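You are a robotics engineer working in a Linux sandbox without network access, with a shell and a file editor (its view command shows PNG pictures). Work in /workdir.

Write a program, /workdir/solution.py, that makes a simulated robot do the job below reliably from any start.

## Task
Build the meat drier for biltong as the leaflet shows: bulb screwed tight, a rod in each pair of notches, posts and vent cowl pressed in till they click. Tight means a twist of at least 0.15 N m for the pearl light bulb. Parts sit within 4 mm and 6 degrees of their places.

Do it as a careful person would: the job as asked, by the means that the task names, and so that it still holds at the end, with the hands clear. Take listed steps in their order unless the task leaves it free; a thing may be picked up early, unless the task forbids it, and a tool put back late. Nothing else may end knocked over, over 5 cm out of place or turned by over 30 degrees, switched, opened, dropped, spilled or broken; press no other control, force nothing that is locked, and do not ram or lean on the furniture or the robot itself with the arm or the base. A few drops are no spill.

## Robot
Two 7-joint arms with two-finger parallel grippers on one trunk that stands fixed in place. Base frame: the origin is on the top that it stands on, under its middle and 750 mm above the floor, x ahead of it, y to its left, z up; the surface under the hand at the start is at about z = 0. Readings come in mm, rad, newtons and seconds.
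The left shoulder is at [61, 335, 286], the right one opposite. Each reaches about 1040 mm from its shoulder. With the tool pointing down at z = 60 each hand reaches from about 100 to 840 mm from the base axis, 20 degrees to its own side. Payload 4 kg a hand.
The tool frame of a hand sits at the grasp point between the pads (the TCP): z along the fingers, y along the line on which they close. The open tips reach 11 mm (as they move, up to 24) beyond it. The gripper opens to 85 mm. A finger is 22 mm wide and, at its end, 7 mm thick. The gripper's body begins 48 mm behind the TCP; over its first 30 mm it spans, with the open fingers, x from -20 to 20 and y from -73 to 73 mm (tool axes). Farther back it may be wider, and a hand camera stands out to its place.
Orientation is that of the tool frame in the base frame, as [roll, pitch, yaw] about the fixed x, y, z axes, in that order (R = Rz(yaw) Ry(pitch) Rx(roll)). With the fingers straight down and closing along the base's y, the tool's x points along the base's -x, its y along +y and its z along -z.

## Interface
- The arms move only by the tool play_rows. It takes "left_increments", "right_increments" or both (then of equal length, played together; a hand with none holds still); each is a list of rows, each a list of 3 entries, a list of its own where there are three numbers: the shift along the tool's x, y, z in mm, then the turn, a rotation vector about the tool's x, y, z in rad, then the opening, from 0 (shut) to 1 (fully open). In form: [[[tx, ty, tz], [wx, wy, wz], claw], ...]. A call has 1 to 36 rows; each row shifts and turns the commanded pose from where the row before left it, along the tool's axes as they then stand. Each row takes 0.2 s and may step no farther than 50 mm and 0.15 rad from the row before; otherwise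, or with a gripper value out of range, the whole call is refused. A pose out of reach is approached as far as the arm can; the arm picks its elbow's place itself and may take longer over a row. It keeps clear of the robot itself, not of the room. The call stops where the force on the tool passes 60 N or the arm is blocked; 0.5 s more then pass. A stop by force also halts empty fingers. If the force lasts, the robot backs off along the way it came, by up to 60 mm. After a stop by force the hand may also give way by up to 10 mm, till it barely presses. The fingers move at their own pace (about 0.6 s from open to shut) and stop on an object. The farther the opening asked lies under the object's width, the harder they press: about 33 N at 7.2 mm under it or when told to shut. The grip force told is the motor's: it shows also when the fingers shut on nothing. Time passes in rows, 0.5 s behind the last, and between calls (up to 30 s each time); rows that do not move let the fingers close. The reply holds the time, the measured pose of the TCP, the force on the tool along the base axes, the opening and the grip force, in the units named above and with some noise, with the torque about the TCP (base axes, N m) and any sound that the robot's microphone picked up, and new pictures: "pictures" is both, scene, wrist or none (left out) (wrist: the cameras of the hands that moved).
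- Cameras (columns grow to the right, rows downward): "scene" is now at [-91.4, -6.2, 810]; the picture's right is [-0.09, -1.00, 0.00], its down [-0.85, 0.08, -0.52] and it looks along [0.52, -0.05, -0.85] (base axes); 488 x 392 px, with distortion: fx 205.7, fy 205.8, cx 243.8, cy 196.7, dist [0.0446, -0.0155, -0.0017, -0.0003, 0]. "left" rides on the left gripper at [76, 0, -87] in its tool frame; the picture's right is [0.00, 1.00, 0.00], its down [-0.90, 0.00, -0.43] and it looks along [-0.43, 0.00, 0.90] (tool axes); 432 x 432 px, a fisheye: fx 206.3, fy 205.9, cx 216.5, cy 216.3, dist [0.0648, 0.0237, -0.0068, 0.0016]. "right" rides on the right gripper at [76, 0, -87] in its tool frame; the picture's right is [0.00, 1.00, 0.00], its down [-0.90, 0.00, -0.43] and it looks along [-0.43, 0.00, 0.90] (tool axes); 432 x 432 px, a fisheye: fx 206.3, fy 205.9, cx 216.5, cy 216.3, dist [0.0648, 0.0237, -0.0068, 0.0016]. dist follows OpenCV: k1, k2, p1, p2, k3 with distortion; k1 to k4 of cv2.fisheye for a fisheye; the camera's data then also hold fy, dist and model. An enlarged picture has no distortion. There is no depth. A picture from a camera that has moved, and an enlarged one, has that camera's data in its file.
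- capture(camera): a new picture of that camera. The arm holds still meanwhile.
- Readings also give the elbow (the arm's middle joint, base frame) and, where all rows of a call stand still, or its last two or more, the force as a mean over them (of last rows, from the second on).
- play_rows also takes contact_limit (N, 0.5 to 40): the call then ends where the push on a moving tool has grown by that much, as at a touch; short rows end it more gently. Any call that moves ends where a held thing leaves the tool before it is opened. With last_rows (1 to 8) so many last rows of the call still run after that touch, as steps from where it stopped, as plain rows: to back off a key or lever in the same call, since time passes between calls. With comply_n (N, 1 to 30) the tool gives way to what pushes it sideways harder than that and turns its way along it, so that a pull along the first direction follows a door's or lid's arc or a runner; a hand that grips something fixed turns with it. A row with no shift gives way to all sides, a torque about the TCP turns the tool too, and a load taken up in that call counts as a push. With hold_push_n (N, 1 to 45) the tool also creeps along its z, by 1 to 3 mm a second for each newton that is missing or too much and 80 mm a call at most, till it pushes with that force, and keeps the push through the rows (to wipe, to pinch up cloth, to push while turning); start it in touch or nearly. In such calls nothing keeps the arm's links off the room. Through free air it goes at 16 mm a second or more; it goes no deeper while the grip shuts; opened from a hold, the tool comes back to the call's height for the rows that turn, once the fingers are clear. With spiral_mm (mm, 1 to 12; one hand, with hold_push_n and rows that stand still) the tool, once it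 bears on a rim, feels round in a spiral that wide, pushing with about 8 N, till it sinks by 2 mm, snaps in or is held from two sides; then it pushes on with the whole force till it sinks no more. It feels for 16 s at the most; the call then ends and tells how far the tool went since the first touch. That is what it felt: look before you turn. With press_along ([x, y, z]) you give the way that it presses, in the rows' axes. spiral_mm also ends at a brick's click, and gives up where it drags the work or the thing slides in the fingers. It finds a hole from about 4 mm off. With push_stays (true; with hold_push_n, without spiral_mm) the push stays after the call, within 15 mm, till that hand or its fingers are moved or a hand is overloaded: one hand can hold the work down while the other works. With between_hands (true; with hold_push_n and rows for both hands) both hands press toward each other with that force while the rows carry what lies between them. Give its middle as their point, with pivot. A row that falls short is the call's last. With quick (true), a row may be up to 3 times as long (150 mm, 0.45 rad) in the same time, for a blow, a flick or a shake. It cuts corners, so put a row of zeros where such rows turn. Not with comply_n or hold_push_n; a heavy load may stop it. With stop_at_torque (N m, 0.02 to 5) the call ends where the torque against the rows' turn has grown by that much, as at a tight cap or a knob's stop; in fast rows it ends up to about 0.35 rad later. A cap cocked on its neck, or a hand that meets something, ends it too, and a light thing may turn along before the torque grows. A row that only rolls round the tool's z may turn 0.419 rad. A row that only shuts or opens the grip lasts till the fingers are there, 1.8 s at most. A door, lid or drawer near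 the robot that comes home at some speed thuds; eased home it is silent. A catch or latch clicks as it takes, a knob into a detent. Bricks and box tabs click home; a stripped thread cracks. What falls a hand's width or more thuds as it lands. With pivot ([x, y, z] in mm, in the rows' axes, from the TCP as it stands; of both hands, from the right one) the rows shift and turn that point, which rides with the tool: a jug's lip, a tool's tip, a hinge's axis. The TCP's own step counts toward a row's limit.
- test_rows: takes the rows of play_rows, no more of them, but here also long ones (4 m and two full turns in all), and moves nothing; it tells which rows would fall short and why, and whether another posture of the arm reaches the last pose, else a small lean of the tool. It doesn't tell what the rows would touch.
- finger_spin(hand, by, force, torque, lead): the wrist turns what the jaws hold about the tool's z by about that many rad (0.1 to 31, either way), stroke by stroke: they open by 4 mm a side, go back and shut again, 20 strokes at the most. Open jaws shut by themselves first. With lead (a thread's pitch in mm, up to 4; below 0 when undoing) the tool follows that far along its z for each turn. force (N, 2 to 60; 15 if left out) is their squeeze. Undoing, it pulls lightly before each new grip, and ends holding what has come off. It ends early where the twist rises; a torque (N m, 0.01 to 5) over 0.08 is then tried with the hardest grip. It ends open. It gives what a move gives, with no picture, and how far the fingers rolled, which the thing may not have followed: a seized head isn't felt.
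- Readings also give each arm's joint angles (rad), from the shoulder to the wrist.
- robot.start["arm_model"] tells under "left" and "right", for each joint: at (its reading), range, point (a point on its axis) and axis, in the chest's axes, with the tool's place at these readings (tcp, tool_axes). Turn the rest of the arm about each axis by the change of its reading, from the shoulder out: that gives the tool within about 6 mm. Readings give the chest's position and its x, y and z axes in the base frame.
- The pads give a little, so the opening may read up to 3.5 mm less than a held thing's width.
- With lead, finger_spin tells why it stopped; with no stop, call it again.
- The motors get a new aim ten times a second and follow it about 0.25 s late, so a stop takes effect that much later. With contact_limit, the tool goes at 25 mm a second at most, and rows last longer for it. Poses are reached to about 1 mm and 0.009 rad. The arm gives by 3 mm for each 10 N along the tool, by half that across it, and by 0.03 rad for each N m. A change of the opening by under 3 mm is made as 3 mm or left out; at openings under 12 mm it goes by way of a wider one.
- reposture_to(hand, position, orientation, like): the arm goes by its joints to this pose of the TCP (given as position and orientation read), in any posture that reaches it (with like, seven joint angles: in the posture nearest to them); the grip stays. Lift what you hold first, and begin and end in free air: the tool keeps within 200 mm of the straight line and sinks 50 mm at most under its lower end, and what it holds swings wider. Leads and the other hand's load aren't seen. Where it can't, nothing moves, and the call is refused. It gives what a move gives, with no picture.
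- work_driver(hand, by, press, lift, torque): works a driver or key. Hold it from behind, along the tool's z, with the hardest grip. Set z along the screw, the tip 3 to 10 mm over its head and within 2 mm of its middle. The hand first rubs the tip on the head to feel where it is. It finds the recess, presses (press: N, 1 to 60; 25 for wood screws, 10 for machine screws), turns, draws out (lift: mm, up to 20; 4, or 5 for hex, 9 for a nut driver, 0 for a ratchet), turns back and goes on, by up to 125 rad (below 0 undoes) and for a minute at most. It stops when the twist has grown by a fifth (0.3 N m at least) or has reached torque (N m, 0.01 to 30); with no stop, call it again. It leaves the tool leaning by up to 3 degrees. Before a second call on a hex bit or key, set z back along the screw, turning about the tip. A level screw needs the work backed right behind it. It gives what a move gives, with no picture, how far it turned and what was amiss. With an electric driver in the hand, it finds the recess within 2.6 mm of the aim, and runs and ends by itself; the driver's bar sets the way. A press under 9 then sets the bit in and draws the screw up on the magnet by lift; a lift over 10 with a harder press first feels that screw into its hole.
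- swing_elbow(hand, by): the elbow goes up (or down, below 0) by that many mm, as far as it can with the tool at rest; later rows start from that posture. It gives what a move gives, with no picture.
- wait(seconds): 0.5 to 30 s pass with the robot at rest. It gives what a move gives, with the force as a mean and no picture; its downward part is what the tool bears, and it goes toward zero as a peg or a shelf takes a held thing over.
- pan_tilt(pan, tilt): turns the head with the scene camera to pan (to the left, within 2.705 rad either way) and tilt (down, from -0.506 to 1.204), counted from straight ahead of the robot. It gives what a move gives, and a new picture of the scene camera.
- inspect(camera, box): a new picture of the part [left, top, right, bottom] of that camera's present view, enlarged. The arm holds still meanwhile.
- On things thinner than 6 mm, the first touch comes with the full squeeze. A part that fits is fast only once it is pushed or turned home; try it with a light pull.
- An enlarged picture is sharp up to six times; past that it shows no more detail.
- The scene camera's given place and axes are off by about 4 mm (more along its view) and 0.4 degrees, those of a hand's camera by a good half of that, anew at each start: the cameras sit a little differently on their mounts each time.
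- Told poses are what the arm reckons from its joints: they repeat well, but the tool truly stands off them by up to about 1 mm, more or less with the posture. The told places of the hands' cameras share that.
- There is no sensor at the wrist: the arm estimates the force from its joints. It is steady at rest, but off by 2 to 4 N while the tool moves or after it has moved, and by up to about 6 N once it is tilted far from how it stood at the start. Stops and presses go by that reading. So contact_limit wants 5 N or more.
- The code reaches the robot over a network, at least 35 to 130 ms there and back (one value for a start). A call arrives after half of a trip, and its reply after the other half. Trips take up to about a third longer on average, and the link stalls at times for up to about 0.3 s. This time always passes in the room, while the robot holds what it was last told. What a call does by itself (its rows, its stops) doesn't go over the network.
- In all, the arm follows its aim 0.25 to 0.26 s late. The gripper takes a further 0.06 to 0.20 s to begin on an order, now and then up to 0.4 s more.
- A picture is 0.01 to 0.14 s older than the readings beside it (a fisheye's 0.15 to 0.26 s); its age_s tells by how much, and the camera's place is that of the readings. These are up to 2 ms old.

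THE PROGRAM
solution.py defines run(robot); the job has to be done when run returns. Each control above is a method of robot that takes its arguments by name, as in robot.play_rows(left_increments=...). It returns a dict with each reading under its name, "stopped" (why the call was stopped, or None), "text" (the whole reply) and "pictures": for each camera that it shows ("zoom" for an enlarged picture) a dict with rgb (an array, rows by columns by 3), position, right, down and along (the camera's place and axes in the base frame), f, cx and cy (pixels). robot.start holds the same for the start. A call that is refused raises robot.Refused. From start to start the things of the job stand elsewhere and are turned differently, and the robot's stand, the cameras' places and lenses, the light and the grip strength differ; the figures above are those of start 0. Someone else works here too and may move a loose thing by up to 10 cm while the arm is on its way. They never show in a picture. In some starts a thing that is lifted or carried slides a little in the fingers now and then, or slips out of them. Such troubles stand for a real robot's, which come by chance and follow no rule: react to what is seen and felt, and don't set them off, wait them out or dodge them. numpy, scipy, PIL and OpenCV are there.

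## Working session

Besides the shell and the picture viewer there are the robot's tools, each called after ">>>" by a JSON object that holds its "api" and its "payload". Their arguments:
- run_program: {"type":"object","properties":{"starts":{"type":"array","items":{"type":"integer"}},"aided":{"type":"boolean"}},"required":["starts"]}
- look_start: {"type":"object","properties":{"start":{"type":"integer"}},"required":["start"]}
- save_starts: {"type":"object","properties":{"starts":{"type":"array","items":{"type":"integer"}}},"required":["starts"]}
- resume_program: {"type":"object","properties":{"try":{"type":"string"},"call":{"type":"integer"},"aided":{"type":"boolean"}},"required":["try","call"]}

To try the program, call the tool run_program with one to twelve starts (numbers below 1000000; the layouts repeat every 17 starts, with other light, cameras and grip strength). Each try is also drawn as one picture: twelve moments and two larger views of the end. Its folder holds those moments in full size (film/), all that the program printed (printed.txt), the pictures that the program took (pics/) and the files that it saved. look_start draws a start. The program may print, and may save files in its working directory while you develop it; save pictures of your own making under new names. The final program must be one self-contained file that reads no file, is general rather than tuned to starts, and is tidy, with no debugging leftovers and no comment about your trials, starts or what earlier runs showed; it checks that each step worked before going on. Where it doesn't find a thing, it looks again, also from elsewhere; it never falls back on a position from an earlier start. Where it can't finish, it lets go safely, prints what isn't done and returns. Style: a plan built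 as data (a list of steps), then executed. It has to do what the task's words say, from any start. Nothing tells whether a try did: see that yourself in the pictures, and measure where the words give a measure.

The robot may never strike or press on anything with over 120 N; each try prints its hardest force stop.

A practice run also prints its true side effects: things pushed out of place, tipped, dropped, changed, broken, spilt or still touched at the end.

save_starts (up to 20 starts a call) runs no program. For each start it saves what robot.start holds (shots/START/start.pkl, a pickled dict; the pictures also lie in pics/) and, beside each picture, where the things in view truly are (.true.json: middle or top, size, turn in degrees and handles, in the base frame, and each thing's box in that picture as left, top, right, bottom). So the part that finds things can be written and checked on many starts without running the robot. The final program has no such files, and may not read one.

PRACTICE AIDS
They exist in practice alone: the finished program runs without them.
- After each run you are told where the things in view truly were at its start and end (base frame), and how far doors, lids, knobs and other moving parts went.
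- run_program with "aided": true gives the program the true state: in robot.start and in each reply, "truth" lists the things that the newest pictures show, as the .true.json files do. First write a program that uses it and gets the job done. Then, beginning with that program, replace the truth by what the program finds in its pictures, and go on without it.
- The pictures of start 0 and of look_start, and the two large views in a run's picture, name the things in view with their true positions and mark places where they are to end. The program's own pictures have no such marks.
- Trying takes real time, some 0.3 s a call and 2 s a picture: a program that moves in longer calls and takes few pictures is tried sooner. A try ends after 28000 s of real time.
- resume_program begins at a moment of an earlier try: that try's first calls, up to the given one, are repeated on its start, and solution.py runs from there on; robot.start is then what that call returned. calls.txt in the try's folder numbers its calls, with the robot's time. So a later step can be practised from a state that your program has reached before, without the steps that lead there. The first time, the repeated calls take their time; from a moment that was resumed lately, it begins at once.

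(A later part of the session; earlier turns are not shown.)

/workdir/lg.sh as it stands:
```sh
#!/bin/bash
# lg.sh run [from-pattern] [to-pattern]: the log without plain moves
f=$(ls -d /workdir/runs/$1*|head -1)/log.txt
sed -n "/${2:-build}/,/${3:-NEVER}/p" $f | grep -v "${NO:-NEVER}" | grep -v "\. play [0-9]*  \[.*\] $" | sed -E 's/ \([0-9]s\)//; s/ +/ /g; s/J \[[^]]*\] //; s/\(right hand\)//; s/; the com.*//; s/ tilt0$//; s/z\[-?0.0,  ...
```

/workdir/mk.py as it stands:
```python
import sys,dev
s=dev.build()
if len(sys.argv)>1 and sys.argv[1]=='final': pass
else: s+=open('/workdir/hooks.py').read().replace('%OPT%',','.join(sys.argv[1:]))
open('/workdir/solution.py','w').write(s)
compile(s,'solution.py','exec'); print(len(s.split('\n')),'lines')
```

>>> {"api": "run_program", "payload": {"starts": [433,434,435,436], "aided": true}}

```text
start 433: the program ran to its end; ended at 1438 s after 898 calls; force stops 0; side effects: none; picture: runs/069_start433/film.png
truly, at the start (base frame, mm): bulb guard middle [615.0, -345.0, 59.0], turned -153.0 degrees; end panel middle [285.0, 19.0, 111.0], turned 135.0 degrees; clear side pane middle [203.0, 101.0, 111.0], turned 135.0 degrees; end panel middle [246.0, 58.0, 111.0], turned 135.0 degrees; clear side pane middle [161.0, 143.0, 111.0], turned 135.0 degrees; hanging rod middle [527.0, -52.0, 28.0], turned 135.0 degrees; hanging rod middle [557.0, -22.0, 28.0], turned 135.0 degrees; hanging rod middle [587.0, 7.0, 28.0], turned 135.0 degrees; drier lid middle [732.0, -272.0, 29.0], turned 135.0 degrees; pearl light bulb middle [563.0, -291.0, 31.0], turned 79.0 degrees; corner post middle [410.0, 156.0, 121.0], turned 135.0 degrees; corner post middle [370.0, 195.0, 121.0], turned 135.0 degrees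; corner post middle [331.0, 235.0, 121.0], turned 135.0 degrees; corner post middle [291.0, 274.0, 121.0], turned 135.0 degrees; vent cowl middle [714.0, -435.0, 28.0], turned 123.0 degrees; meat drier leaflet middle [460.0, -474.0, 133.0], turned 136.0 degrees
truly, at the end (base frame, mm): bulb guard middle [438.0, -140.0, 87.0], turned -159.0 degrees; end panel middle [502.0, -204.0, 139.0], turned 135.0 degrees; clear side pane middle [482.0, -98.0, 139.0], turned -135.0 degrees; end panel middle [376.0, -76.0, 139.0], turned 135.0 degrees; clear side pane middle [397.0, -183.0, 139.0], turned -135.0 degrees; hanging rod middle [417.0, -162.0, 218.0], turned 134.0 degrees; hanging rod middle [439.0, -139.0, 218.0], turned 134.0 degrees; hanging rod middle [462.0, -117.0, 218.0], turned 135.0 degrees; drier lid middle [439.0, -141.0, 248.0], turned 135.0 degrees; pearl light bulb middle [438.0, -140.0, 83.0], turned -61.0 degrees; corner post middle [332.0, -118.0, 131.0], turned 135.0 degrees; corner post middle [418.0, -34.0, 131.0], turned 135.0 degrees; corner post middle [459.0, -246.0, 131.0], turned 135.0 degrees; corner post middle [544.0, -162.0, 131.0], turned 135.0 degrees; vent cowl middle [439.0, -141.0, 270.0], turned 120.0 degrees; drier base middle [438.0, -140.0, 40.0], turned 135.0 degrees
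real 1213s cpu 208s calls 898 pics 451 mem 294

start 434: the program ran to its end; ended at 1526 s after 922 calls; force stops 0; side effects: none; picture: runs/069_start434/film.png
truly, at the start (base frame, mm): bulb guard middle [598.0, -371.0, 59.0], turned 135.0 degrees; end panel middle [285.0, 19.0, 111.0], turned 135.0 degrees; clear side pane middle [203.0, 101.0, 111.0], turned 135.0 degrees; end panel middle [246.0, 58.0, 111.0], turned 135.0 degrees; clear side pane middle [161.0, 143.0, 111.0], turned 135.0 degrees; hanging rod middle [527.0, -52.0, 28.0], turned 135.0 degrees; hanging rod middle [557.0, -22.0, 28.0], turned 135.0 degrees; hanging rod middle [587.0, 7.0, 28.0], turned 135.0 degrees; drier lid middle [778.0, -281.0, 29.0], turned 32.0 degrees; pearl light bulb middle [578.0, -262.0, 31.0], turned 31.0 degrees; corner post middle [410.0, 156.0, 121.0], turned 135.0 degrees; corner post middle [370.0, 195.0, 121.0], turned 135.0 degrees; corner post middle [331.0, 235.0, 121.0], turned 135.0 degrees; corner post middle [291.0, 274.0, 121.0], turned 135.0 degrees; vent cowl middle [668.0, -442.0, 28.0], turned 135.0 degrees; meat drier leaflet middle [443.0, -448.0, 133.0], turned 134.0 degrees
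truly, at the end (base frame, mm): bulb guard middle [438.0, -141.0, 87.0], turned 131.0 degrees; end panel middle [375.0, -77.0, 139.0], turned 135.0 degrees; clear side pane middle [395.0, -183.0, 139.0], turned 45.0 degrees; end panel middle [502.0, -204.0, 139.0], turned 135.0 degrees; clear side pane middle [481.0, -98.0, 139.0], turned 45.0 degrees; hanging rod middle [461.0, -118.0, 218.0], turned 135.0 degrees; hanging rod middle [439.0, -141.0, 218.0], turned 136.0 degrees; hanging rod middle [415.0, -163.0, 218.0], turned 135.0 degrees; drier lid middle [438.0, -141.0, 248.0], turned -45.0 degrees; pearl light bulb middle [438.0, -141.0, 83.0], turned -58.0 degrees; corner post middle [544.0, -162.0, 131.0], turned 135.0 degrees; corner post middle [460.0, -247.0, 131.0], turned 135.0 degrees; corner post middle [417.0, -35.0, 131.0], turned 135.0 degrees; corner post middle [332.0, -120.0, 131.0], turned 135.0 degrees; vent cowl middle [438.0, -141.0, 270.0], turned 154.0 degrees; drier base middle [438.0, -141.0, 40.0], turned 135.0 degrees
press in the vent cowl: the cowl slipped out of the fingers
real 1273s cpu 226s calls 922 pics 467 mem 294

start 435: the program ran to its end; ended at 1514 s after 917 calls; force stops 0; side effects: none; picture: runs/069_start435/film.png
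truly, at the start (base frame, mm): bulb guard middle [569.0, -293.0, 59.0], turned -34.0 degrees; end panel middle [285.0, 19.0, 111.0], turned 135.0 degrees; clear side pane middle [203.0, 101.0, 111.0], turned 135.0 degrees; end panel middle [246.0, 58.0, 111.0], turned 135.0 degrees; clear side pane middle [161.0, 143.0, 111.0], turned 135.0 degrees; hanging rod middle [527.0, -52.0, 28.0], turned 135.0 degrees; hanging rod middle [557.0, -22.0, 28.0], turned 135.0 degrees; hanging rod middle [587.0, 7.0, 28.0], turned 135.0 degrees; drier lid middle [732.0, -272.0, 29.0], turned 135.0 degrees; pearl light bulb middle [732.0, -487.0, 24.0], turned 83.0 degrees; corner post middle [410.0, 156.0, 121.0], turned 135.0 degrees; corner post middle [370.0, 195.0, 121.0], turned 135.0 degrees; corner post middle [331.0, 235.0, 121.0], turned 135.0 degrees; corner post middle [291.0, 274.0, 121.0], turned 135.0 degrees; vent cowl middle [636.0, -372.0, 28.0], turned -19.0 degrees; meat drier leaflet middle [454.0, -465.0, 133.0], turned 131.0 degrees
truly, at the end (base frame, mm): bulb guard middle [439.0, -141.0, 87.0], turned -32.0 degrees; end panel middle [375.0, -78.0, 139.0], turned 135.0 degrees; clear side pane middle [396.0, -183.0, 139.0], turned 45.0 degrees; end panel middle [502.0, -205.0, 139.0], turned 135.0 degrees; clear side pane middle [481.0, -98.0, 139.0], turned 45.0 degrees; hanging rod middle [461.0, -119.0, 218.0], turned 135.0 degrees; hanging rod middle [438.0, -141.0, 218.0], turned 135.0 degrees; hanging rod middle [415.0, -162.0, 218.0], turned 135.0 degrees; drier lid middle [438.0, -141.0, 248.0], turned 135.0 degrees; pearl light bulb middle [439.0, -141.0, 83.0], turned -77.0 degrees; corner post middle [545.0, -162.0, 131.0], turned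 135.0 degrees; corner post middle [460.0, -247.0, 131.0], turned 135.0 degrees; corner post middle [417.0, -35.0, 131.0], turned 135.0 degrees; corner post middle [332.0, -120.0, 131.0], turned 135.0 degrees; vent cowl middle [438.0, -141.0, 270.0], turned -26.0 degrees; drier base middle [439.0, -141.0, 40.0], turned 135.0 degrees
real 1277s cpu 227s calls 917 pics 447 mem 294

start 436: the program ran to its end; ended at 1374 s after 875 calls; force stops 0; side effects: none; picture: runs/069_start436/film.png
truly, at the start (base frame, mm): bulb guard middle [637.0, -183.0, 59.0], turned 49.0 degrees; end panel middle [285.0, 19.0, 111.0], turned 135.0 degrees; clear side pane middle [203.0, 101.0, 111.0], turned 135.0 degrees; end panel middle [246.0, 58.0, 111.0], turned 135.0 degrees; clear side pane middle [161.0, 143.0, 111.0], turned 135.0 degrees; hanging rod middle [527.0, -52.0, 28.0], turned 135.0 degrees; hanging rod middle [557.0, -22.0, 28.0], turned 135.0 degrees; hanging rod middle [587.0, 7.0, 28.0], turned 135.0 degrees; drier lid middle [784.0, -295.0, 29.0], turned -32.0 degrees; pearl light bulb middle [547.0, -277.0, 31.0], turned 18.0 degrees; corner post middle [410.0, 156.0, 121.0], turned 135.0 degrees; corner post middle [370.0, 195.0, 121.0], turned 135.0 degrees; corner post middle [331.0, 235.0, 121.0], turned 135.0 degrees; corner post middle [291.0, 274.0, 121.0], turned 135.0 degrees; vent cowl middle [679.0, -465.0, 28.0], turned -158.0 degrees; meat drier leaflet middle [422.0, -484.0, 133.0], turned 142.0 degrees
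truly, at the end (base frame, mm): bulb guard middle [439.0, -141.0, 87.0], turned 50.0 degrees; end panel middle [375.0, -76.0, 139.0], turned 135.0 degrees; clear side pane middle [396.0, -182.0, 139.0], turned -135.0 degrees; end panel middle [502.0, -204.0, 139.0], turned 135.0 degrees; clear side pane middle [480.0, -98.0, 139.0], turned -135.0 degrees; hanging rod middle [461.0, -118.0, 218.0], turned 135.0 degrees; hanging rod middle [438.0, -140.0, 218.0], turned 135.0 degrees; hanging rod middle [417.0, -164.0, 218.0], turned 135.0 degrees; drier lid middle [439.0, -139.0, 248.0], turned -45.0 degrees; pearl light bulb middle [439.0, -141.0, 83.0], turned -19.0 degrees; corner post middle [545.0, -162.0, 131.0], turned 135.0 degrees; corner post middle [460.0, -247.0, 131.0], turned 135.0 degrees; corner post middle [418.0, -35.0, 131.0], turned 135.0 degrees; corner post middle [333.0, -119.0, 131.0], turned 135.0 degrees; vent cowl middle [439.0, -139.0, 270.0], turned -161.0 degrees; drier base middle [439.0, -141.0, 40.0], turned 135.0 degrees
real 1182s cpu 213s calls 875 pics 432 mem 294
```

```bash
cd /workdir && python3 rep.py 069 1500; NO="fit #" ./lg.sh 069_start434 "= 14 " | grep -v choose | head -70; grep -l "cowl slipped" runs/0[4-6]*/log.txt runs/0[4-6]*/printed.txt | sort | uniq; echo; grep -h "slipped out" runs/0[56]*/printed.txt | sort | uniq -c; ls runs | grep -E "^0[56]" | wc -l
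```

```text
069_start433 done 15 10:reach | 11:FAULT,repick | 12:FAULT,repick
069_start434 done 15 3:slid | 8:slid,slid,E[-1,0,6] | 11:FAULT,repick | 12:FAULT,repick,reach | 13:slid | 14:"the cowl slipped out of the fingers",seek,repick
069_start435 done 15 0:aside,repick | 11:FAULT,repick | 12:FAULT,repick,reach
069_start436 done 15 0:slid | 8:E[-1,1,4] | 9:E[-1,0,4] | 11:FAULT,repick | 12:FAULT,repick,reach
849 > build ==================== 14 press in the vent cowl real 1184s
853 > pick 
857 . play 2 {'cl': 20} [-374.9 115. 70.8] w74.3 F [0, 2, -1] 
858 . play 5 {'cl': 10} [-374.6 114.5 44.2] w74.3 F [1, 0, -1] 
859 > bring 
860 . play 3 {'cl': 10} [-375.3 114.8 56.3] w56.0 F [0, 0, -1] 
862 < look_at_grip check_grip grip [ 0.6 -0.3 32. ] [0.2 0.8 0. ] ERR[ 0.2 -0.7 0.3] tilt2
863 . play 36 {'cl': 10} [-216.8 59.3 114.5] w47.2 F [0, -1, 0] stopped in row 26 : the held thing left the tool
press in the vent cowl: the cowl slipped out of the fingers
863 > recover 
864 . play 7 {'cl': 15} [-217.5 59.3 175.6] w47.2 F [1, 1, 1] 
869 > seek cowl
875 < detect cowl 1 [-216. 58.6 11.6] z[-0.01, 0.0, 1.0] h-136.8 ERR[-0.2 0.1 -0.4]
879 < seek 
879 > pick 
883 . play 2 {'cl': 20} [-215.9 57.8 70.9] w76.0 F [1, 2, -2] 
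885 . play 5 {'cl': 10} [-216.3 58.6 44.7] w76.0 F [1, 2, 0] 
886 > bring 
887 . play 3 {'cl': 10} [-216.2 59.5 57.2] w55.2 F [0, 2, 0] 
889 < look_at_grip check_grip grip [ 0.7 -0.5 31.8] [ 0.1 0.4 -0.1] ERR[ 0.3 -0.4 1.4] tilt1
890 . play 26 {'cl': 10} [-216.4 59.3 292.5] w55.2 F [1, -2, -1] 
892 < look_at_grip check_grip grip [ 0.6 -0.4 31.8] [ 0.1 0.6 -0. ] ERR[ 0.2 -0.5 0.7] tilt1
893 . play 8 {'cl': 10} [-148.2 62.6 292.6] w55.2 F [0, 0, -2] 
895 < look_at_grip check_grip grip [ 1. -0.3 31.9] [0.2 1.2 0.1] ERR[0.3 0.1 0.7] tilt1
896 . play 3 {'cl': 10} [-128.5 63.7 292.9] w55.2 F [2, 0, -1] 
898 < look_at_grip check_grip grip [ 0.5 -0.6 31.8] [0.1 0.4 0.1] ERR[ 0.7 -0.4 1.1] tilt1
899 . play 5 {'cl': 10} [-108.5 64.6 309.4] w55.2 F [2, 0, -2] 
901 < look_at_grip check_grip grip [ 0.5 -0.8 31.7] [0.2 0.6 0. ] ERR[ 0.2 -0.3 0.7] tilt1
902 . play 6 {'cl': 10} [-61.5 65.1 309.1] w55.2 F [-1, 2, 1] 
904 < look_at_grip check_grip grip [ 0.6 -0.2 32.4] [ 0.2 0.9 -0.1] ERR[-0.5 -0.1 0.7] tilt1
905 . play 3 {'cl': 10} [-42.5 65. 309.5] w55.2 F [1, 0, -1] 
907 < look_at_grip check_grip grip [ 0.3 -0.3 32.4] [0.1 0.8 0. ] ERR[ 0.5 -0.1 0.1] tilt1
908 . play 8 {'cl': 10} [ 1.1 65.9 302.2] w55.2 F [0, -1, 0] 
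908 > insert 
912 < look_at_grip check_grip grip [ 0.9 -0.3 32.1] [0.3 0.9 0.1] ERR[ 0.5 -0.1 1.1] tilt1
913 . play 2 {'cl': 20} [ 0.1 65.3 302.2] w55.2 F [0, 0, 0] 
914 . play 9 {'cl': 7} [ 0.1 65.7 287.8] w55.2 F [2, 0, 1] stopped in row 8 : TOUCH
914 < insert height 0.8
915 . play 9 {'hold_push_n': 25} [ -0.5 64.8 278. ] w54.7 F [-1, -2, 19] heard: snap
915 < press True
915 > release 
921 < standing -0.6
921 < build DONE press in the vent cowl miss [-1.2 -0. -0.6] tilt 0.2 (12s)
Done: press in the vent cowl
922 . play 1 {'cl': 15} [ -2.6 -23.3 418.1] w76.0 F [1, 2, -2] 
real 1273s cpu 226s calls 922 pics 467 mem 294
runs/047_start112/log.txt
runs/047_start112/printed.txt
runs/051_start120/log.txt
runs/051_start120/printed.txt
runs/051_start122/log.txt
runs/051_start122/printed.txt
runs/053_start127/log.txt
runs/053_start127/printed.txt
runs/057_start142/log.txt
runs/057_start142/printed.txt
runs/068_start430/log.txt
runs/068_start430/printed.txt
runs/069_start434/log.txt
runs/069_start434/printed.txt

      4 lay rod 1 in its notches: the rod slipped out of the fingers
      3 lay rod 3 in its notches: the rod slipped out of the fingers
      6 press in the vent cowl: the cowl slipped out of the fingers
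      4 screw in the bulb: the bulb slipped out of the fingers
      2 screw in the bulb: the lid slipped out of the fingers
      4 set the guard over the bulb: the guard slipped out of the fingers
      4 set the lid on the posts: the lid slipped out of the fingers
91
```

```bash
cd /workdir && python3 mk.py final && cp -r src src_070 && cp solution.py solution_070.py && awk 'length>120' solution.py | wc -l; grep -n -E "truth|open\(|pickle|imwrite|start0|_OPT" solution.py; python3 -m pyflakes solution.py 2>&1 | head
```

```text
1887 lines
0
python3.13: No module named pyflakes
```

>>> {"api": "run_program", "payload": {"starts": [612,613,614,615,616,617,618,619,620,621,622,623], "aided": false}}

```text
start 612: the program ran to its end; ended at 1380 s after 816 calls; force stops 0; side effects: none; picture: runs/070_start612/film.png
truly, at the start (base frame, mm): bulb guard middle [598.0, -371.0, 59.0], turned 135.0 degrees; end panel middle [285.0, 19.0, 111.0], turned 135.0 degrees; clear side pane middle [203.0, 101.0, 111.0], turned 135.0 degrees; end panel middle [246.0, 58.0, 111.0], turned 135.0 degrees; clear side pane middle [161.0, 143.0, 111.0], turned 135.0 degrees; hanging rod middle [527.0, -52.0, 28.0], turned 135.0 degrees; hanging rod middle [557.0, -22.0, 28.0], turned 135.0 degrees; hanging rod middle [587.0, 7.0, 28.0], turned 135.0 degrees; drier lid middle [775.0, -280.0, 29.0], turned 153.0 degrees; pearl light bulb middle [527.0, -314.0, 47.0], turned 135.0 degrees; corner post middle [410.0, 156.0, 121.0], turned 135.0 degrees; corner post middle [370.0, 195.0, 121.0], turned 135.0 degrees; corner post middle [331.0, 235.0, 121.0], turned 135.0 degrees; corner post middle [291.0, 274.0, 121.0], turned 135.0 degrees; vent cowl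 middle [699.0, -482.0, 28.0], turned 77.0 degrees; meat drier leaflet middle [421.0, -469.0, 133.0], turned 127.0 degrees
truly, at the end (base frame, mm): bulb guard middle [438.0, -141.0, 87.0], turned 134.0 degrees; end panel middle [375.0, -78.0, 139.0], turned 135.0 degrees; clear side pane middle [396.0, -183.0, 139.0], turned -135.0 degrees; end panel middle [503.0, -205.0, 139.0], turned 135.0 degrees; clear side pane middle [480.0, -98.0, 139.0], turned -135.0 degrees; hanging rod middle [462.0, -118.0, 218.0], turned 135.0 degrees; hanging rod middle [439.0, -140.0, 218.0], turned 135.0 degrees; hanging rod middle [416.0, -164.0, 218.0], turned 135.0 degrees; drier lid middle [439.0, -142.0, 248.0], turned 135.0 degrees; pearl light bulb middle [438.0, -141.0, 83.0], turned 136.0 degrees; corner post middle [544.0, -162.0, 131.0], turned 134.0 degrees; corner post middle [459.0, -247.0, 131.0], turned 134.0 degrees; corner post middle [417.0, -35.0, 131.0], turned 135.0 degrees; corner post middle [332.0, -119.0, 131.0], turned 135.0 degrees; vent cowl middle [439.0, -142.0, 270.0], turned 72.0 degrees; drier base middle [438.0, -141.0, 40.0], turned 135.0 degrees
Done: screw in the bulb
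Done: set the guard over the bulb
Done: press in post 1
Done: press in post 2
Done: press in post 3
Done: press in post 4
Done: slide in end panel 1
Done: slide in end panel 2
Done: slide in clear pane 1
Done: slide in clear pane 2
Done: lay rod 1 in its notches
Done: lay rod 2 in its notches
Done: lay rod 3 in its notches
Done: set the lid on the posts
Done: press in the vent cowl

start 613: the program ran to its end; ended at 1496 s after 831 calls; force stops 0; side effects: none; picture: runs/070_start613/film.png
truly, at the start (base frame, mm): bulb guard middle [598.0, -371.0, 59.0], turned 135.0 degrees; end panel middle [285.0, 19.0, 111.0], turned 135.0 degrees; clear side pane middle [203.0, 101.0, 111.0], turned 135.0 degrees; end panel middle [246.0, 58.0, 111.0], turned 135.0 degrees; clear side pane middle [161.0, 143.0, 111.0], turned 135.0 degrees; hanging rod middle [527.0, -52.0, 28.0], turned 135.0 degrees; hanging rod middle [557.0, -23.0, 28.0], turned 135.0 degrees; hanging rod middle [587.0, 7.0, 28.0], turned 135.0 degrees; drier lid middle [752.0, -273.0, 29.0], turned -47.0 degrees; pearl light bulb middle [582.0, -287.0, 31.0], turned 22.0 degrees; corner post middle [410.0, 156.0, 121.0], turned 135.0 degrees; corner post middle [371.0, 195.0, 121.0], turned 135.0 degrees; corner post middle [331.0, 235.0, 121.0], turned 135.0 degrees; corner post middle [291.0, 274.0, 121.0], turned 135.0 degrees; vent cowl middle [668.0, -442.0, 28.0], turned 135.0 degrees; drier base middle [438.0, -141.0, 40.0], turned 135.0 degrees
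truly, at the end (base frame, mm): bulb guard middle [438.0, -141.0, 87.0], turned 135.0 degrees; end panel middle [375.0, -78.0, 139.0], turned 135.0 degrees; clear side pane middle [396.0, -182.0, 139.0], turned 45.0 degrees; end panel middle [502.0, -205.0, 139.0], turned 135.0 degrees; clear side pane middle [481.0, -98.0, 139.0], turned 45.0 degrees; hanging rod middle [462.0, -118.0, 218.0], turned 135.0 degrees; hanging rod middle [438.0, -141.0, 218.0], turned 135.0 degrees; hanging rod middle [416.0, -163.0, 218.0], turned 135.0 degrees; drier lid middle [438.0, -143.0, 248.0], turned -45.0 degrees; pearl light bulb middle [438.0, -141.0, 83.0], turned -55.0 degrees; corner post middle [544.0, -162.0, 131.0], turned 135.0 degrees; corner post middle [460.0, -247.0, 131.0], turned 135.0 degrees; corner post middle [417.0, -35.0, 131.0], turned 135.0 degrees; corner post middle [332.0, -120.0, 131.0], turned 135.0 degrees; vent cowl middle [438.0, -143.0, 270.0], turned 137.0 degrees; drier base middle [438.0, -141.0, 40.0], turned 135.0 degrees
Done: screw in the bulb
Done: set the guard over the bulb
Done: press in post 1
Done: press in post 2
Done: press in post 3
Done: press in post 4
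Done: slide in end panel 1
Done: slide in end panel 2
Done: slide in clear pane 1
Done: slide in clear pane 2
Done: lay rod 1 in its notches
Done: lay rod 2 in its notches
Done: lay rod 3 in its notches
Done: set the lid on the posts
Done: press in the vent cowl

start 614: the program ran to its end; ended at 1433 s after 826 calls; force stops 0; side effects: none; picture: runs/070_start614/film.png
truly, at the start (base frame, mm): bulb guard middle [598.0, -371.0, 59.0], turned 135.0 degrees; end panel middle [285.0, 19.0, 111.0], turned 135.0 degrees; clear side pane middle [203.0, 101.0, 111.0], turned 135.0 degrees; end panel middle [246.0, 58.0, 111.0], turned 135.0 degrees; clear side pane middle [161.0, 143.0, 111.0], turned 135.0 degrees; hanging rod middle [527.0, -52.0, 28.0], turned 135.0 degrees; hanging rod middle [557.0, -22.0, 28.0], turned 135.0 degrees; hanging rod middle [587.0, 7.0, 28.0], turned 135.0 degrees; drier lid middle [741.0, -201.0, 29.0], turned 122.0 degrees; pearl light bulb middle [541.0, -279.0, 32.0], turned -64.0 degrees; corner post middle [410.0, 156.0, 121.0], turned 135.0 degrees; corner post middle [370.0, 195.0, 121.0], turned 135.0 degrees; corner post middle [331.0, 235.0, 121.0], turned 135.0 degrees; corner post middle [291.0, 274.0, 121.0], turned 135.0 degrees; vent cowl middle [687.0, -403.0, 28.0], turned -109.0 degrees; drier board middle [484.0, -95.0, 18.0], turned 135.0 degrees
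truly, at the end (base frame, mm): bulb guard middle [439.0, -141.0, 87.0], turned 135.0 degrees; end panel middle [376.0, -78.0, 139.0], turned 135.0 degrees; clear side pane middle [396.0, -183.0, 139.0], turned -135.0 degrees; end panel middle [503.0, -205.0, 139.0], turned 135.0 degrees; clear side pane middle [480.0, -99.0, 139.0], turned -135.0 degrees; hanging rod middle [462.0, -118.0, 218.0], turned 135.0 degrees; hanging rod middle [439.0, -141.0, 218.0], turned 135.0 degrees; hanging rod middle [417.0, -163.0, 218.0], turned 135.0 degrees; drier lid middle [439.0, -141.0, 248.0], turned 135.0 degrees; pearl light bulb middle [439.0, -141.0, 83.0], turned -46.0 degrees; corner post middle [545.0, -163.0, 131.0], turned 135.0 degrees; corner post middle [460.0, -248.0, 131.0], turned 135.0 degrees; corner post middle [418.0, -35.0, 131.0], turned 135.0 degrees; corner post middle [333.0, -120.0, 131.0], turned 135.0 degrees; vent cowl middle [439.0, -141.0, 270.0], turned -108.0 degrees; meat drier leaflet middle [457.0, -479.0, 133.0], turned 132.0 degrees
Done: screw in the bulb
Done: set the guard over the bulb
Done: press in post 1
Done: press in post 2
Done: press in post 3
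Done: press in post 4
Done: slide in end panel 1
Done: slide in end panel 2
Done: slide in clear pane 1
Done: slide in clear pane 2
Done: lay rod 1 in its notches
Done: lay rod 2 in its notches
Done: lay rod 3 in its notches
Done: set the lid on the posts
Done: press in the vent cowl

start 615: the program ran to its end; ended at 1482 s after 852 calls; force stops 0; side effects: none; picture: runs/070_start615/film.png
truly, at the start (base frame, mm): bulb guard middle [659.0, -379.0, 59.0], turned -135.0 degrees; end panel middle [285.0, 19.0, 111.0], turned 135.0 degrees; clear side pane middle [203.0, 101.0, 111.0], turned 135.0 degrees; end panel middle [246.0, 58.0, 111.0], turned 135.0 degrees; clear side pane middle [161.0, 143.0, 111.0], turned 135.0 degrees; hanging rod middle [527.0, -52.0, 28.0], turned 135.0 degrees; hanging rod middle [557.0, -23.0, 28.0], turned 135.0 degrees; hanging rod middle [587.0, 7.0, 28.0], turned 135.0 degrees; drier lid middle [780.0, -245.0, 29.0], turned -57.0 degrees; pearl light bulb middle [305.0, -260.0, 19.0], turned -146.0 degrees; corner post middle [410.0, 156.0, 121.0], turned 135.0 degrees; corner post middle [371.0, 195.0, 121.0], turned 135.0 degrees; corner post middle [331.0, 235.0, 121.0], turned 135.0 degrees; corner post middle [291.0, 274.0, 121.0], turned 135.0 degrees; vent cowl middle [698.0, -465.0, 28.0], turned 55.0 degrees; drier base middle [438.0, -141.0, 40.0], turned 135.0 degrees
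truly, at the end (base frame, mm): bulb guard middle [438.0, -141.0, 87.0], turned -138.0 degrees; end panel middle [376.0, -76.0, 139.0], turned 134.0 degrees; clear side pane middle [396.0, -183.0, 139.0], turned -136.0 degrees; end panel middle [501.0, -205.0, 139.0], turned 134.0 degrees; clear side pane middle [482.0, -99.0, 139.0], turned -136.0 degrees; hanging rod middle [462.0, -118.0, 218.0], turned 134.0 degrees; hanging rod middle [439.0, -141.0, 218.0], turned 134.0 degrees; hanging rod middle [414.0, -163.0, 218.0], turned 134.0 degrees; drier lid middle [438.0, -141.0, 248.0], turned -46.0 degrees; pearl light bulb middle [438.0, -141.0, 83.0], turned -104.0 degrees; corner post middle [544.0, -164.0, 131.0], turned 134.0 degrees; corner post middle [457.0, -247.0, 131.0], turned 133.0 degrees; corner post middle [419.0, -35.0, 131.0], turned 134.0 degrees; corner post middle [332.0, -118.0, 131.0], turned 134.0 degrees; vent cowl middle [438.0, -141.0, 270.0], turned 54.0 degrees; meat drier leaflet middle [470.0, -463.0, 133.0], turned 135.0 degrees
Done: screw in the bulb
Done: set the guard over the bulb
Done: press in post 1
Done: press in post 2
Done: press in post 3
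Done: press in post 4
Done: slide in end panel 1
Done: slide in end panel 2
Done: slide in clear pane 1
Done: slide in clear pane 2
Done: lay rod 1 in its notches
Done: lay rod 2 in its notches
Done: lay rod 3 in its notches
Done: set the lid on the posts
press in the vent cowl: the cowl slipped out of the fingers
Done: press in the vent cowl

start 616: the program ran to its end; ended at 1545 s after 932 calls; force stops 0; side effects: none; picture: runs/070_start616/film.png
truly, at the start (base frame, mm): bulb guard middle [598.0, -371.0, 59.0], turned 135.0 degrees; end panel middle [285.0, 19.0, 111.0], turned 135.0 degrees; clear side pane middle [203.0, 101.0, 111.0], turned 135.0 degrees; end panel middle [246.0, 58.0, 111.0], turned 135.0 degrees; clear side pane middle [161.0, 143.0, 111.0], turned 135.0 degrees; hanging rod middle [527.0, -52.0, 28.0], turned 135.0 degrees; hanging rod middle [557.0, -23.0, 28.0], turned 135.0 degrees; hanging rod middle [587.0, 7.0, 28.0], turned 135.0 degrees; drier lid middle [760.0, -268.0, 29.0], turned 46.0 degrees; pearl light bulb middle [583.0, -267.0, 31.0], turned -110.0 degrees; corner post middle [410.0, 156.0, 121.0], turned 135.0 degrees; corner post middle [371.0, 195.0, 121.0], turned 135.0 degrees; corner post middle [331.0, 235.0, 121.0], turned 135.0 degrees; corner post middle [291.0, 274.0, 121.0], turned 135.0 degrees; vent cowl middle [736.0, -489.0, 22.0], turned -69.0 degrees; drier base middle [438.0, -141.0, 40.0], turned 135.0 degrees
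truly, at the end (base frame, mm): bulb guard middle [439.0, -141.0, 87.0], turned 134.0 degrees; end panel middle [375.0, -76.0, 139.0], turned 135.0 degrees; clear side pane middle [395.0, -182.0, 139.0], turned -135.0 degrees; end panel middle [501.0, -205.0, 139.0], turned 135.0 degrees; clear side pane middle [481.0, -98.0, 139.0], turned -135.0 degrees; hanging rod middle [461.0, -118.0, 218.0], turned 135.0 degrees; hanging rod middle [438.0, -141.0, 218.0], turned 135.0 degrees; hanging rod middle [415.0, -164.0, 218.0], turned 135.0 degrees; drier lid middle [439.0, -140.0, 248.0], turned 135.0 degrees; pearl light bulb middle [438.0, -141.0, 83.0], turned -74.0 degrees; corner post middle [544.0, -163.0, 131.0], turned 135.0 degrees; corner post middle [459.0, -247.0, 131.0], turned 135.0 degrees; corner post middle [418.0, -35.0, 131.0], turned 135.0 degrees; corner post middle [332.0, -119.0, 131.0], turned 134.0 degrees; vent cowl middle [439.0, -140.0, 270.0], turned -145.0 degrees; drier base middle [438.0, -141.0, 40.0], turned 135.0 degrees
Done: screw in the bulb
Done: set the guard over the bulb
Done: press in post 1
Done: press in post 2
Done: press in post 3
Done: press in post 4
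Done: slide in end panel 1
Done: slide in end panel 2
Done: slide in clear pane 1
Done: slide in clear pane 2
Done: lay rod 1 in its notches
Done: lay rod 2 in its notches
Done: lay rod 3 in its notches
Done: set the lid on the posts
press in the vent cowl: the cowl does not show where it was
Done: press in the vent cowl

start 617: the program ran to its end; ended at 1571 s after 932 calls; force stops 0; side effects: none; picture: runs/070_start617/film.png
truly, at the start (base frame, mm): bulb guard middle [608.0, -405.0, 59.0], turned 45.0 degrees; end panel middle [285.0, 19.0, 111.0], turned 135.0 degrees; clear side pane middle [203.0, 101.0, 111.0], turned 135.0 degrees; end panel middle [246.0, 58.0, 111.0], turned 135.0 degrees; clear side pane middle [161.0, 143.0, 111.0], turned 135.0 degrees; hanging rod middle [527.0, -52.0, 28.0], turned 135.0 degrees; hanging rod middle [557.0, -22.0, 28.0], turned 135.0 degrees; hanging rod middle [587.0, 7.0, 28.0], turned 135.0 degrees; drier lid middle [732.0, -272.0, 29.0], turned 135.0 degrees; pearl light bulb middle [569.0, -352.0, 31.0], turned -94.0 degrees; corner post middle [410.0, 156.0, 121.0], turned 135.0 degrees; corner post middle [370.0, 195.0, 121.0], turned 135.0 degrees; corner post middle [331.0, 235.0, 121.0], turned 135.0 degrees; corner post middle [291.0, 274.0, 121.0], turned 135.0 degrees; vent cowl middle [740.0, -483.0, 22.0], turned -52.0 degrees; meat drier leaflet middle [436.0, -474.0, 133.0], turned 140.0 degrees
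truly, at the end (base frame, mm): bulb guard middle [439.0, -141.0, 87.0], turned 45.0 degrees; end panel middle [374.0, -78.0, 139.0], turned 135.0 degrees; clear side pane middle [395.0, -183.0, 139.0], turned 45.0 degrees; end panel middle [502.0, -206.0, 139.0], turned 135.0 degrees; clear side pane middle [481.0, -100.0, 139.0], turned 45.0 degrees; hanging rod middle [460.0, -117.0, 218.0], turned 135.0 degrees; hanging rod middle [438.0, -141.0, 218.0], turned 135.0 degrees; hanging rod middle [416.0, -164.0, 218.0], turned 135.0 degrees; drier lid middle [439.0, -142.0, 248.0], turned 135.0 degrees; pearl light bulb middle [438.0, -142.0, 83.0], turned -38.0 degrees; corner post middle [544.0, -163.0, 131.0], turned 135.0 degrees; corner post middle [459.0, -248.0, 131.0], turned 135.0 degrees; corner post middle [417.0, -36.0, 131.0], turned 135.0 degrees; corner post middle [332.0, -121.0, 131.0], turned 135.0 degrees; vent cowl middle [439.0, -142.0, 270.0], turned -102.0 degrees; drier base middle [438.0, -142.0, 40.0], turned 135.0 degrees
Done: screw in the bulb
Done: set the guard over the bulb
Done: press in post 1
Done: press in post 2
Done: press in post 3
Done: press in post 4
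Done: slide in end panel 1
Done: slide in end panel 2
Done: slide in clear pane 1
Done: slide in clear pane 2
Done: lay rod 1 in its notches
Done: lay rod 2 in its notches
Done: lay rod 3 in its notches
Done: set the lid on the posts
Done: press in the vent cowl

start 618: the program ran to its end; ended at 1481 s after 871 calls; force stops 0; side effects: none; picture: runs/070_start618/film.png
truly, at the start (base frame, mm): bulb guard middle [608.0, -393.0, 59.0], turned -54.0 degrees; end panel middle [285.0, 19.0, 111.0], turned 135.0 degrees; clear side pane middle [203.0, 101.0, 111.0], turned 135.0 degrees; end panel middle [246.0, 58.0, 111.0], turned 135.0 degrees; clear side pane middle [161.0, 143.0, 111.0], turned 135.0 degrees; hanging rod middle [527.0, -52.0, 28.0], turned 135.0 degrees; hanging rod middle [557.0, -22.0, 28.0], turned 135.0 degrees; hanging rod middle [587.0, 7.0, 28.0], turned 135.0 degrees; drier lid middle [732.0, -272.0, 29.0], turned 135.0 degrees; pearl light bulb middle [552.0, -276.0, 31.0], turned -62.0 degrees; corner post middle [410.0, 156.0, 121.0], turned 135.0 degrees; corner post middle [370.0, 195.0, 121.0], turned 135.0 degrees; corner post middle [331.0, 235.0, 121.0], turned 135.0 degrees; corner post middle [291.0, 274.0, 121.0], turned 135.0 degrees; vent cowl middle [702.0, -463.0, 28.0], turned 49.0 degrees; meat drier leaflet middle [433.0, -447.0, 133.0], turned 135.0 degrees
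truly, at the end (base frame, mm): bulb guard middle [439.0, -140.0, 87.0], turned -50.0 degrees; end panel middle [376.0, -75.0, 139.0], turned 134.0 degrees; clear side pane middle [395.0, -181.0, 139.0], turned -136.0 degrees; end panel middle [501.0, -206.0, 139.0], turned 134.0 degrees; clear side pane middle [482.0, -100.0, 139.0], turned -136.0 degrees; hanging rod middle [462.0, -119.0, 218.0], turned 134.0 degrees; hanging rod middle [439.0, -140.0, 218.0], turned 134.0 degrees; hanging rod middle [416.0, -162.0, 218.0], turned 134.0 degrees; drier lid middle [438.0, -142.0, 248.0], turned 133.0 degrees; pearl light bulb middle [438.0, -141.0, 83.0], turned -76.0 degrees; corner post middle [544.0, -165.0, 131.0], turned 134.0 degrees; corner post middle [457.0, -248.0, 131.0], turned 134.0 degrees; corner post middle [420.0, -34.0, 131.0], turned 134.0 degrees; corner post middle [333.0, -117.0, 131.0], turned 134.0 degrees; vent cowl middle [438.0, -142.0, 270.0], turned 50.0 degrees; drier base middle [438.0, -141.0, 40.0], turned 134.0 degrees
Done: screw in the bulb
Done: set the guard over the bulb
Done: press in post 1
Done: press in post 2
Done: press in post 3
Done: press in post 4
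slide in end panel 1: the end panel has slid in the fingers
Done: slide in end panel 1
Done: slide in end panel 2
Done: slide in clear pane 1
Done: slide in clear pane 2
Done: lay rod 1 in its notches
Done: lay rod 2 in its notches
Done: lay rod 3 in its notches
Done: set the lid on the posts
Done: press in the vent cowl

start 619: the program ran to its end; ended at 1454 s after 831 calls; force stops 0; side effects: none; picture: runs/070_start619/film.png
truly, at the start (base frame, mm): bulb guard middle [614.0, -359.0, 59.0], turned -66.0 degrees; end panel middle [285.0, 19.0, 111.0], turned 135.0 degrees; clear side pane middle [203.0, 101.0, 111.0], turned 135.0 degrees; end panel middle [246.0, 58.0, 111.0], turned 135.0 degrees; clear side pane middle [161.0, 143.0, 111.0], turned 135.0 degrees; hanging rod middle [527.0, -52.0, 28.0], turned 135.0 degrees; hanging rod middle [557.0, -22.0, 28.0], turned 135.0 degrees; hanging rod middle [587.0, 7.0, 28.0], turned 135.0 degrees; drier lid middle [732.0, -272.0, 29.0], turned 135.0 degrees; pearl light bulb middle [527.0, -314.0, 47.0], turned 135.0 degrees; corner post middle [410.0, 156.0, 121.0], turned 135.0 degrees; corner post middle [370.0, 195.0, 121.0], turned 135.0 degrees; corner post middle [331.0, 235.0, 121.0], turned 135.0 degrees; corner post middle [291.0, 274.0, 121.0], turned 135.0 degrees; vent cowl middle [691.0, -464.0, 28.0], turned -1.0 degrees; meat drier leaflet middle [424.0, -454.0, 133.0], turned 133.0 degrees
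truly, at the end (base frame, mm): bulb guard middle [439.0, -142.0, 87.0], turned -67.0 degrees; end panel middle [375.0, -77.0, 139.0], turned 134.0 degrees; clear side pane middle [394.0, -184.0, 139.0], turned -136.0 degrees; end panel middle [501.0, -206.0, 139.0], turned 134.0 degrees; clear side pane middle [480.0, -99.0, 139.0], turned -136.0 degrees; hanging rod middle [461.0, -118.0, 218.0], turned 134.0 degrees; hanging rod middle [438.0, -141.0, 218.0], turned 135.0 degrees; hanging rod middle [415.0, -163.0, 218.0], turned 134.0 degrees; drier lid middle [438.0, -141.0, 248.0], turned 134.0 degrees; pearl light bulb middle [438.0, -141.0, 83.0], turned 137.0 degrees; corner post middle [544.0, -164.0, 131.0], turned 134.0 degrees; corner post middle [458.0, -248.0, 131.0], turned 134.0 degrees; corner post middle [418.0, -35.0, 131.0], turned 135.0 degrees; corner post middle [332.0, -119.0, 131.0], turned 134.0 degrees; vent cowl middle [438.0, -141.0, 270.0], turned -2.0 degrees; meat drier leaflet middle [424.0, -454.0, 133.0], turned 133.0 degrees
Done: screw in the bulb
Done: set the guard over the bulb
Done: press in post 1
Done: press in post 2
Done: press in post 3
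Done: press in post 4
Done: slide in end panel 1
Done: slide in end panel 2
Done: slide in clear pane 1
Done: slide in clear pane 2
Done: lay rod 1 in its notches
Done: lay rod 2 in its notches
Done: lay rod 3 in its notches
Done: set the lid on the posts
Done: press in the vent cowl

start 620: the program ran to its end; ended at 1437 s after 857 calls; force stops 0; side effects: none; picture: runs/070_start620/film.png
truly, at the start (base frame, mm): bulb guard middle [615.0, -345.0, 59.0], turned -153.0 degrees; end panel middle [285.0, 19.0, 111.0], turned 135.0 degrees; clear side pane middle [203.0, 101.0, 111.0], turned 135.0 degrees; end panel middle [246.0, 58.0, 111.0], turned 135.0 degrees; clear side pane middle [161.0, 143.0, 111.0], turned 135.0 degrees; hanging rod middle [527.0, -52.0, 28.0], turned 135.0 degrees; hanging rod middle [557.0, -22.0, 28.0], turned 135.0 degrees; hanging rod middle [587.0, 7.0, 28.0], turned 135.0 degrees; drier lid middle [732.0, -272.0, 29.0], turned 135.0 degrees; pearl light bulb middle [563.0, -291.0, 31.0], turned 79.0 degrees; corner post middle [410.0, 156.0, 121.0], turned 135.0 degrees; corner post middle [370.0, 195.0, 121.0], turned 135.0 degrees; corner post middle [331.0, 235.0, 121.0], turned 135.0 degrees; corner post middle [291.0, 274.0, 121.0], turned 135.0 degrees; vent cowl middle [714.0, -435.0, 28.0], turned 123.0 degrees; meat drier leaflet middle [460.0, -474.0, 133.0], turned 136.0 degrees
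truly, at the end (base frame, mm): bulb guard middle [439.0, -141.0, 87.0], turned -153.0 degrees; end panel middle [374.0, -77.0, 139.0], turned 135.0 degrees; clear side pane middle [397.0, -183.0, 139.0], turned -135.0 degrees; end panel middle [502.0, -204.0, 139.0], turned 135.0 degrees; clear side pane middle [480.0, -98.0, 139.0], turned -135.0 degrees; hanging rod middle [462.0, -117.0, 218.0], turned 135.0 degrees; hanging rod middle [439.0, -141.0, 218.0], turned 135.0 degrees; hanging rod middle [416.0, -163.0, 218.0], turned 135.0 degrees; drier lid middle [440.0, -141.0, 248.0], turned 135.0 degrees; pearl light bulb middle [439.0, -141.0, 83.0], turned -61.0 degrees; corner post middle [545.0, -162.0, 131.0], turned 135.0 degrees; corner post middle [460.0, -247.0, 131.0], turned 135.0 degrees; corner post middle [417.0, -35.0, 131.0], turned 135.0 degrees; corner post middle [333.0, -120.0, 131.0], turned 135.0 degrees; vent cowl middle [440.0, -141.0, 270.0], turned 127.0 degrees; drier base middle [439.0, -141.0, 40.0], turned 135.0 degrees
Done: screw in the bulb
Done: set the guard over the bulb
Done: press in post 1
Done: press in post 2
Done: press in post 3
Done: press in post 4
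Done: slide in end panel 1
Done: slide in end panel 2
Done: slide in clear pane 1
Done: slide in clear pane 2
Done: lay rod 1 in its notches
Done: lay rod 2 in its notches
Done: lay rod 3 in its notches
Done: set the lid on the posts
Done: press in the vent cowl

start 621: the program ran to its end; ended at 1568 s after 898 calls; force stops 0; side effects: none; picture: runs/070_start621/film.png
truly, at the start (base frame, mm): bulb guard middle [598.0, -371.0, 59.0], turned 135.0 degrees; end panel middle [285.0, 19.0, 111.0], turned 135.0 degrees; clear side pane middle [203.0, 101.0, 111.0], turned 135.0 degrees; end panel middle [246.0, 58.0, 111.0], turned 135.0 degrees; clear side pane middle [161.0, 143.0, 111.0], turned 135.0 degrees; hanging rod middle [527.0, -52.0, 28.0], turned 135.0 degrees; hanging rod middle [557.0, -22.0, 28.0], turned 135.0 degrees; hanging rod middle [587.0, 7.0, 28.0], turned 135.0 degrees; drier lid middle [778.0, -281.0, 29.0], turned 32.0 degrees; pearl light bulb middle [578.0, -262.0, 31.0], turned 31.0 degrees; corner post middle [410.0, 156.0, 121.0], turned 135.0 degrees; corner post middle [370.0, 195.0, 121.0], turned 135.0 degrees; corner post middle [331.0, 235.0, 121.0], turned 135.0 degrees; corner post middle [291.0, 274.0, 121.0], turned 135.0 degrees; vent cowl middle [668.0, -442.0, 28.0], turned 135.0 degrees; meat drier leaflet middle [443.0, -448.0, 133.0], turned 134.0 degrees
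truly, at the end (base frame, mm): bulb guard middle [439.0, -141.0, 87.0], turned 134.0 degrees; end panel middle [502.0, -204.0, 139.0], turned 135.0 degrees; clear side pane middle [480.0, -98.0, 139.0], turned 45.0 degrees; end panel middle [375.0, -77.0, 139.0], turned 135.0 degrees; clear side pane middle [396.0, -183.0, 139.0], turned 45.0 degrees; hanging rod middle [416.0, -163.0, 218.0], turned 135.0 degrees; hanging rod middle [438.0, -142.0, 218.0], turned 135.0 degrees; hanging rod middle [462.0, -118.0, 218.0], turned 135.0 degrees; drier lid middle [439.0, -140.0, 248.0], turned -45.0 degrees; pearl light bulb middle [439.0, -141.0, 83.0], turned -47.0 degrees; corner post middle [333.0, -120.0, 131.0], turned 135.0 degrees; corner post middle [417.0, -35.0, 131.0], turned 136.0 degrees; corner post middle [460.0, -247.0, 131.0], turned 136.0 degrees; corner post middle [545.0, -162.0, 131.0], turned 135.0 degrees; vent cowl middle [439.0, -140.0, 270.0], turned 135.0 degrees; drier base middle [439.0, -141.0, 40.0], turned 135.0 degrees
Done: screw in the bulb
Done: set the guard over the bulb
Done: press in post 1
Done: press in post 2
Done: press in post 3
Done: press in post 4
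Done: slide in end panel 1
Done: slide in end panel 2
Done: slide in clear pane 1
Done: slide in clear pane 2
Done: lay rod 1 in its notches
Done: lay rod 2 in its notches
Done: lay rod 3 in its notches
set the lid on the posts: the lid does not show where it was
Done: set the lid on the posts
Done: press in the vent cowl

start 622: the program ran to its end; ended at 1487 s after 895 calls; force stops 0; side effects: none; picture: runs/070_start622/film.png
truly, at the start (base frame, mm): bulb guard middle [569.0, -293.0, 59.0], turned -34.0 degrees; end panel middle [285.0, 19.0, 111.0], turned 135.0 degrees; clear side pane middle [203.0, 101.0, 111.0], turned 135.0 degrees; end panel middle [246.0, 58.0, 111.0], turned 135.0 degrees; clear side pane middle [161.0, 143.0, 111.0], turned 135.0 degrees; hanging rod middle [527.0, -52.0, 28.0], turned 135.0 degrees; hanging rod middle [557.0, -22.0, 28.0], turned 135.0 degrees; hanging rod middle [587.0, 7.0, 28.0], turned 135.0 degrees; drier lid middle [732.0, -272.0, 29.0], turned 135.0 degrees; pearl light bulb middle [732.0, -487.0, 24.0], turned 83.0 degrees; corner post middle [410.0, 156.0, 121.0], turned 135.0 degrees; corner post middle [370.0, 195.0, 121.0], turned 135.0 degrees; corner post middle [331.0, 235.0, 121.0], turned 135.0 degrees; corner post middle [291.0, 274.0, 121.0], turned 135.0 degrees; vent cowl middle [636.0, -372.0, 28.0], turned -19.0 degrees; meat drier leaflet middle [454.0, -465.0, 133.0], turned 131.0 degrees
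truly, at the end (base frame, mm): bulb guard middle [439.0, -142.0, 87.0], turned -34.0 degrees; end panel middle [502.0, -205.0, 139.0], turned 135.0 degrees; clear side pane middle [481.0, -99.0, 139.0], turned -135.0 degrees; end panel middle [375.0, -77.0, 139.0], turned 135.0 degrees; clear side pane middle [397.0, -184.0, 139.0], turned -135.0 degrees; hanging rod middle [417.0, -163.0, 218.0], turned 135.0 degrees; hanging rod middle [439.0, -141.0, 218.0], turned 135.0 degrees; hanging rod middle [462.0, -118.0, 218.0], turned 135.0 degrees; drier lid middle [437.0, -141.0, 248.0], turned 135.0 degrees; pearl light bulb middle [439.0, -142.0, 83.0], turned -117.0 degrees; corner post middle [333.0, -120.0, 131.0], turned 135.0 degrees; corner post middle [418.0, -35.0, 131.0], turned 135.0 degrees; corner post middle [460.0, -248.0, 131.0], turned 135.0 degrees; corner post middle [545.0, -163.0, 131.0], turned 135.0 degrees; vent cowl middle [437.0, -141.0, 270.0], turned -19.0 degrees; drier base middle [439.0, -142.0, 40.0], turned 135.0 degrees
Done: screw in the bulb
set the guard over the bulb: the guard does not show where it was
Done: set the guard over the bulb
Done: press in post 1
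Done: press in post 2
Done: press in post 3
Done: press in post 4
Done: slide in end panel 1
Done: slide in end panel 2
Done: slide in clear pane 1
Done: slide in clear pane 2
Done: lay rod 1 in its notches
Done: lay rod 2 in its notches
Done: lay rod 3 in its notches
Done: set the lid on the posts
Done: press in the vent cowl

start 623: the program ran to its end; ended at 1445 s after 856 calls; force stops 0; side effects: none; picture: runs/070_start623/film.png
truly, at the start (base frame, mm): bulb guard middle [637.0, -183.0, 59.0], turned 49.0 degrees; end panel middle [285.0, 19.0, 111.0], turned 135.0 degrees; clear side pane middle [203.0, 101.0, 111.0], turned 135.0 degrees; end panel middle [246.0, 58.0, 111.0], turned 135.0 degrees; clear side pane middle [161.0, 143.0, 111.0], turned 135.0 degrees; hanging rod middle [527.0, -52.0, 28.0], turned 135.0 degrees; hanging rod middle [557.0, -23.0, 28.0], turned 135.0 degrees; hanging rod middle [587.0, 7.0, 28.0], turned 135.0 degrees; drier lid middle [784.0, -295.0, 29.0], turned -32.0 degrees; pearl light bulb middle [547.0, -278.0, 31.0], turned 18.0 degrees; corner post middle [410.0, 156.0, 121.0], turned 135.0 degrees; corner post middle [371.0, 195.0, 121.0], turned 135.0 degrees; corner post middle [331.0, 235.0, 121.0], turned 135.0 degrees; corner post middle [291.0, 274.0, 121.0], turned 135.0 degrees; vent cowl middle [679.0, -465.0, 28.0], turned -158.0 degrees; drier base middle [438.0, -141.0, 40.0], turned 135.0 degrees
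truly, at the end (base frame, mm): bulb guard middle [439.0, -141.0, 87.0], turned 51.0 degrees; end panel middle [376.0, -76.0, 139.0], turned 135.0 degrees; clear side pane middle [396.0, -182.0, 139.0], turned -136.0 degrees; end panel middle [503.0, -205.0, 139.0], turned 134.0 degrees; clear side pane middle [481.0, -99.0, 139.0], turned -136.0 degrees; hanging rod middle [464.0, -120.0, 218.0], turned 134.0 degrees; hanging rod middle [439.0, -141.0, 218.0], turned 134.0 degrees; hanging rod middle [416.0, -164.0, 218.0], turned 134.0 degrees; drier lid middle [439.0, -140.0, 248.0], turned -45.0 degrees; pearl light bulb middle [439.0, -141.0, 83.0], turned -25.0 degrees; corner post middle [545.0, -164.0, 131.0], turned 134.0 degrees; corner post middle [459.0, -248.0, 131.0], turned 135.0 degrees; corner post middle [419.0, -35.0, 131.0], turned 134.0 degrees; corner post middle [333.0, -119.0, 131.0], turned 134.0 degrees; vent cowl middle [439.0, -140.0, 270.0], turned -154.0 degrees; drier base middle [439.0, -141.0, 40.0], turned 134.0 degrees
Done: screw in the bulb
Done: set the guard over the bulb
Done: press in post 1
Done: press in post 2
Done: press in post 3
Done: press in post 4
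Done: slide in end panel 1
Done: slide in end panel 2
Done: slide in clear pane 1
Done: slide in clear pane 2
Done: lay rod 1 in its notches
Done: lay rod 2 in its notches
Done: lay rod 3 in its notches
set the lid on the posts: the lid does not show where it was
Done: set the lid on the posts
Done: press in the vent cowl
```

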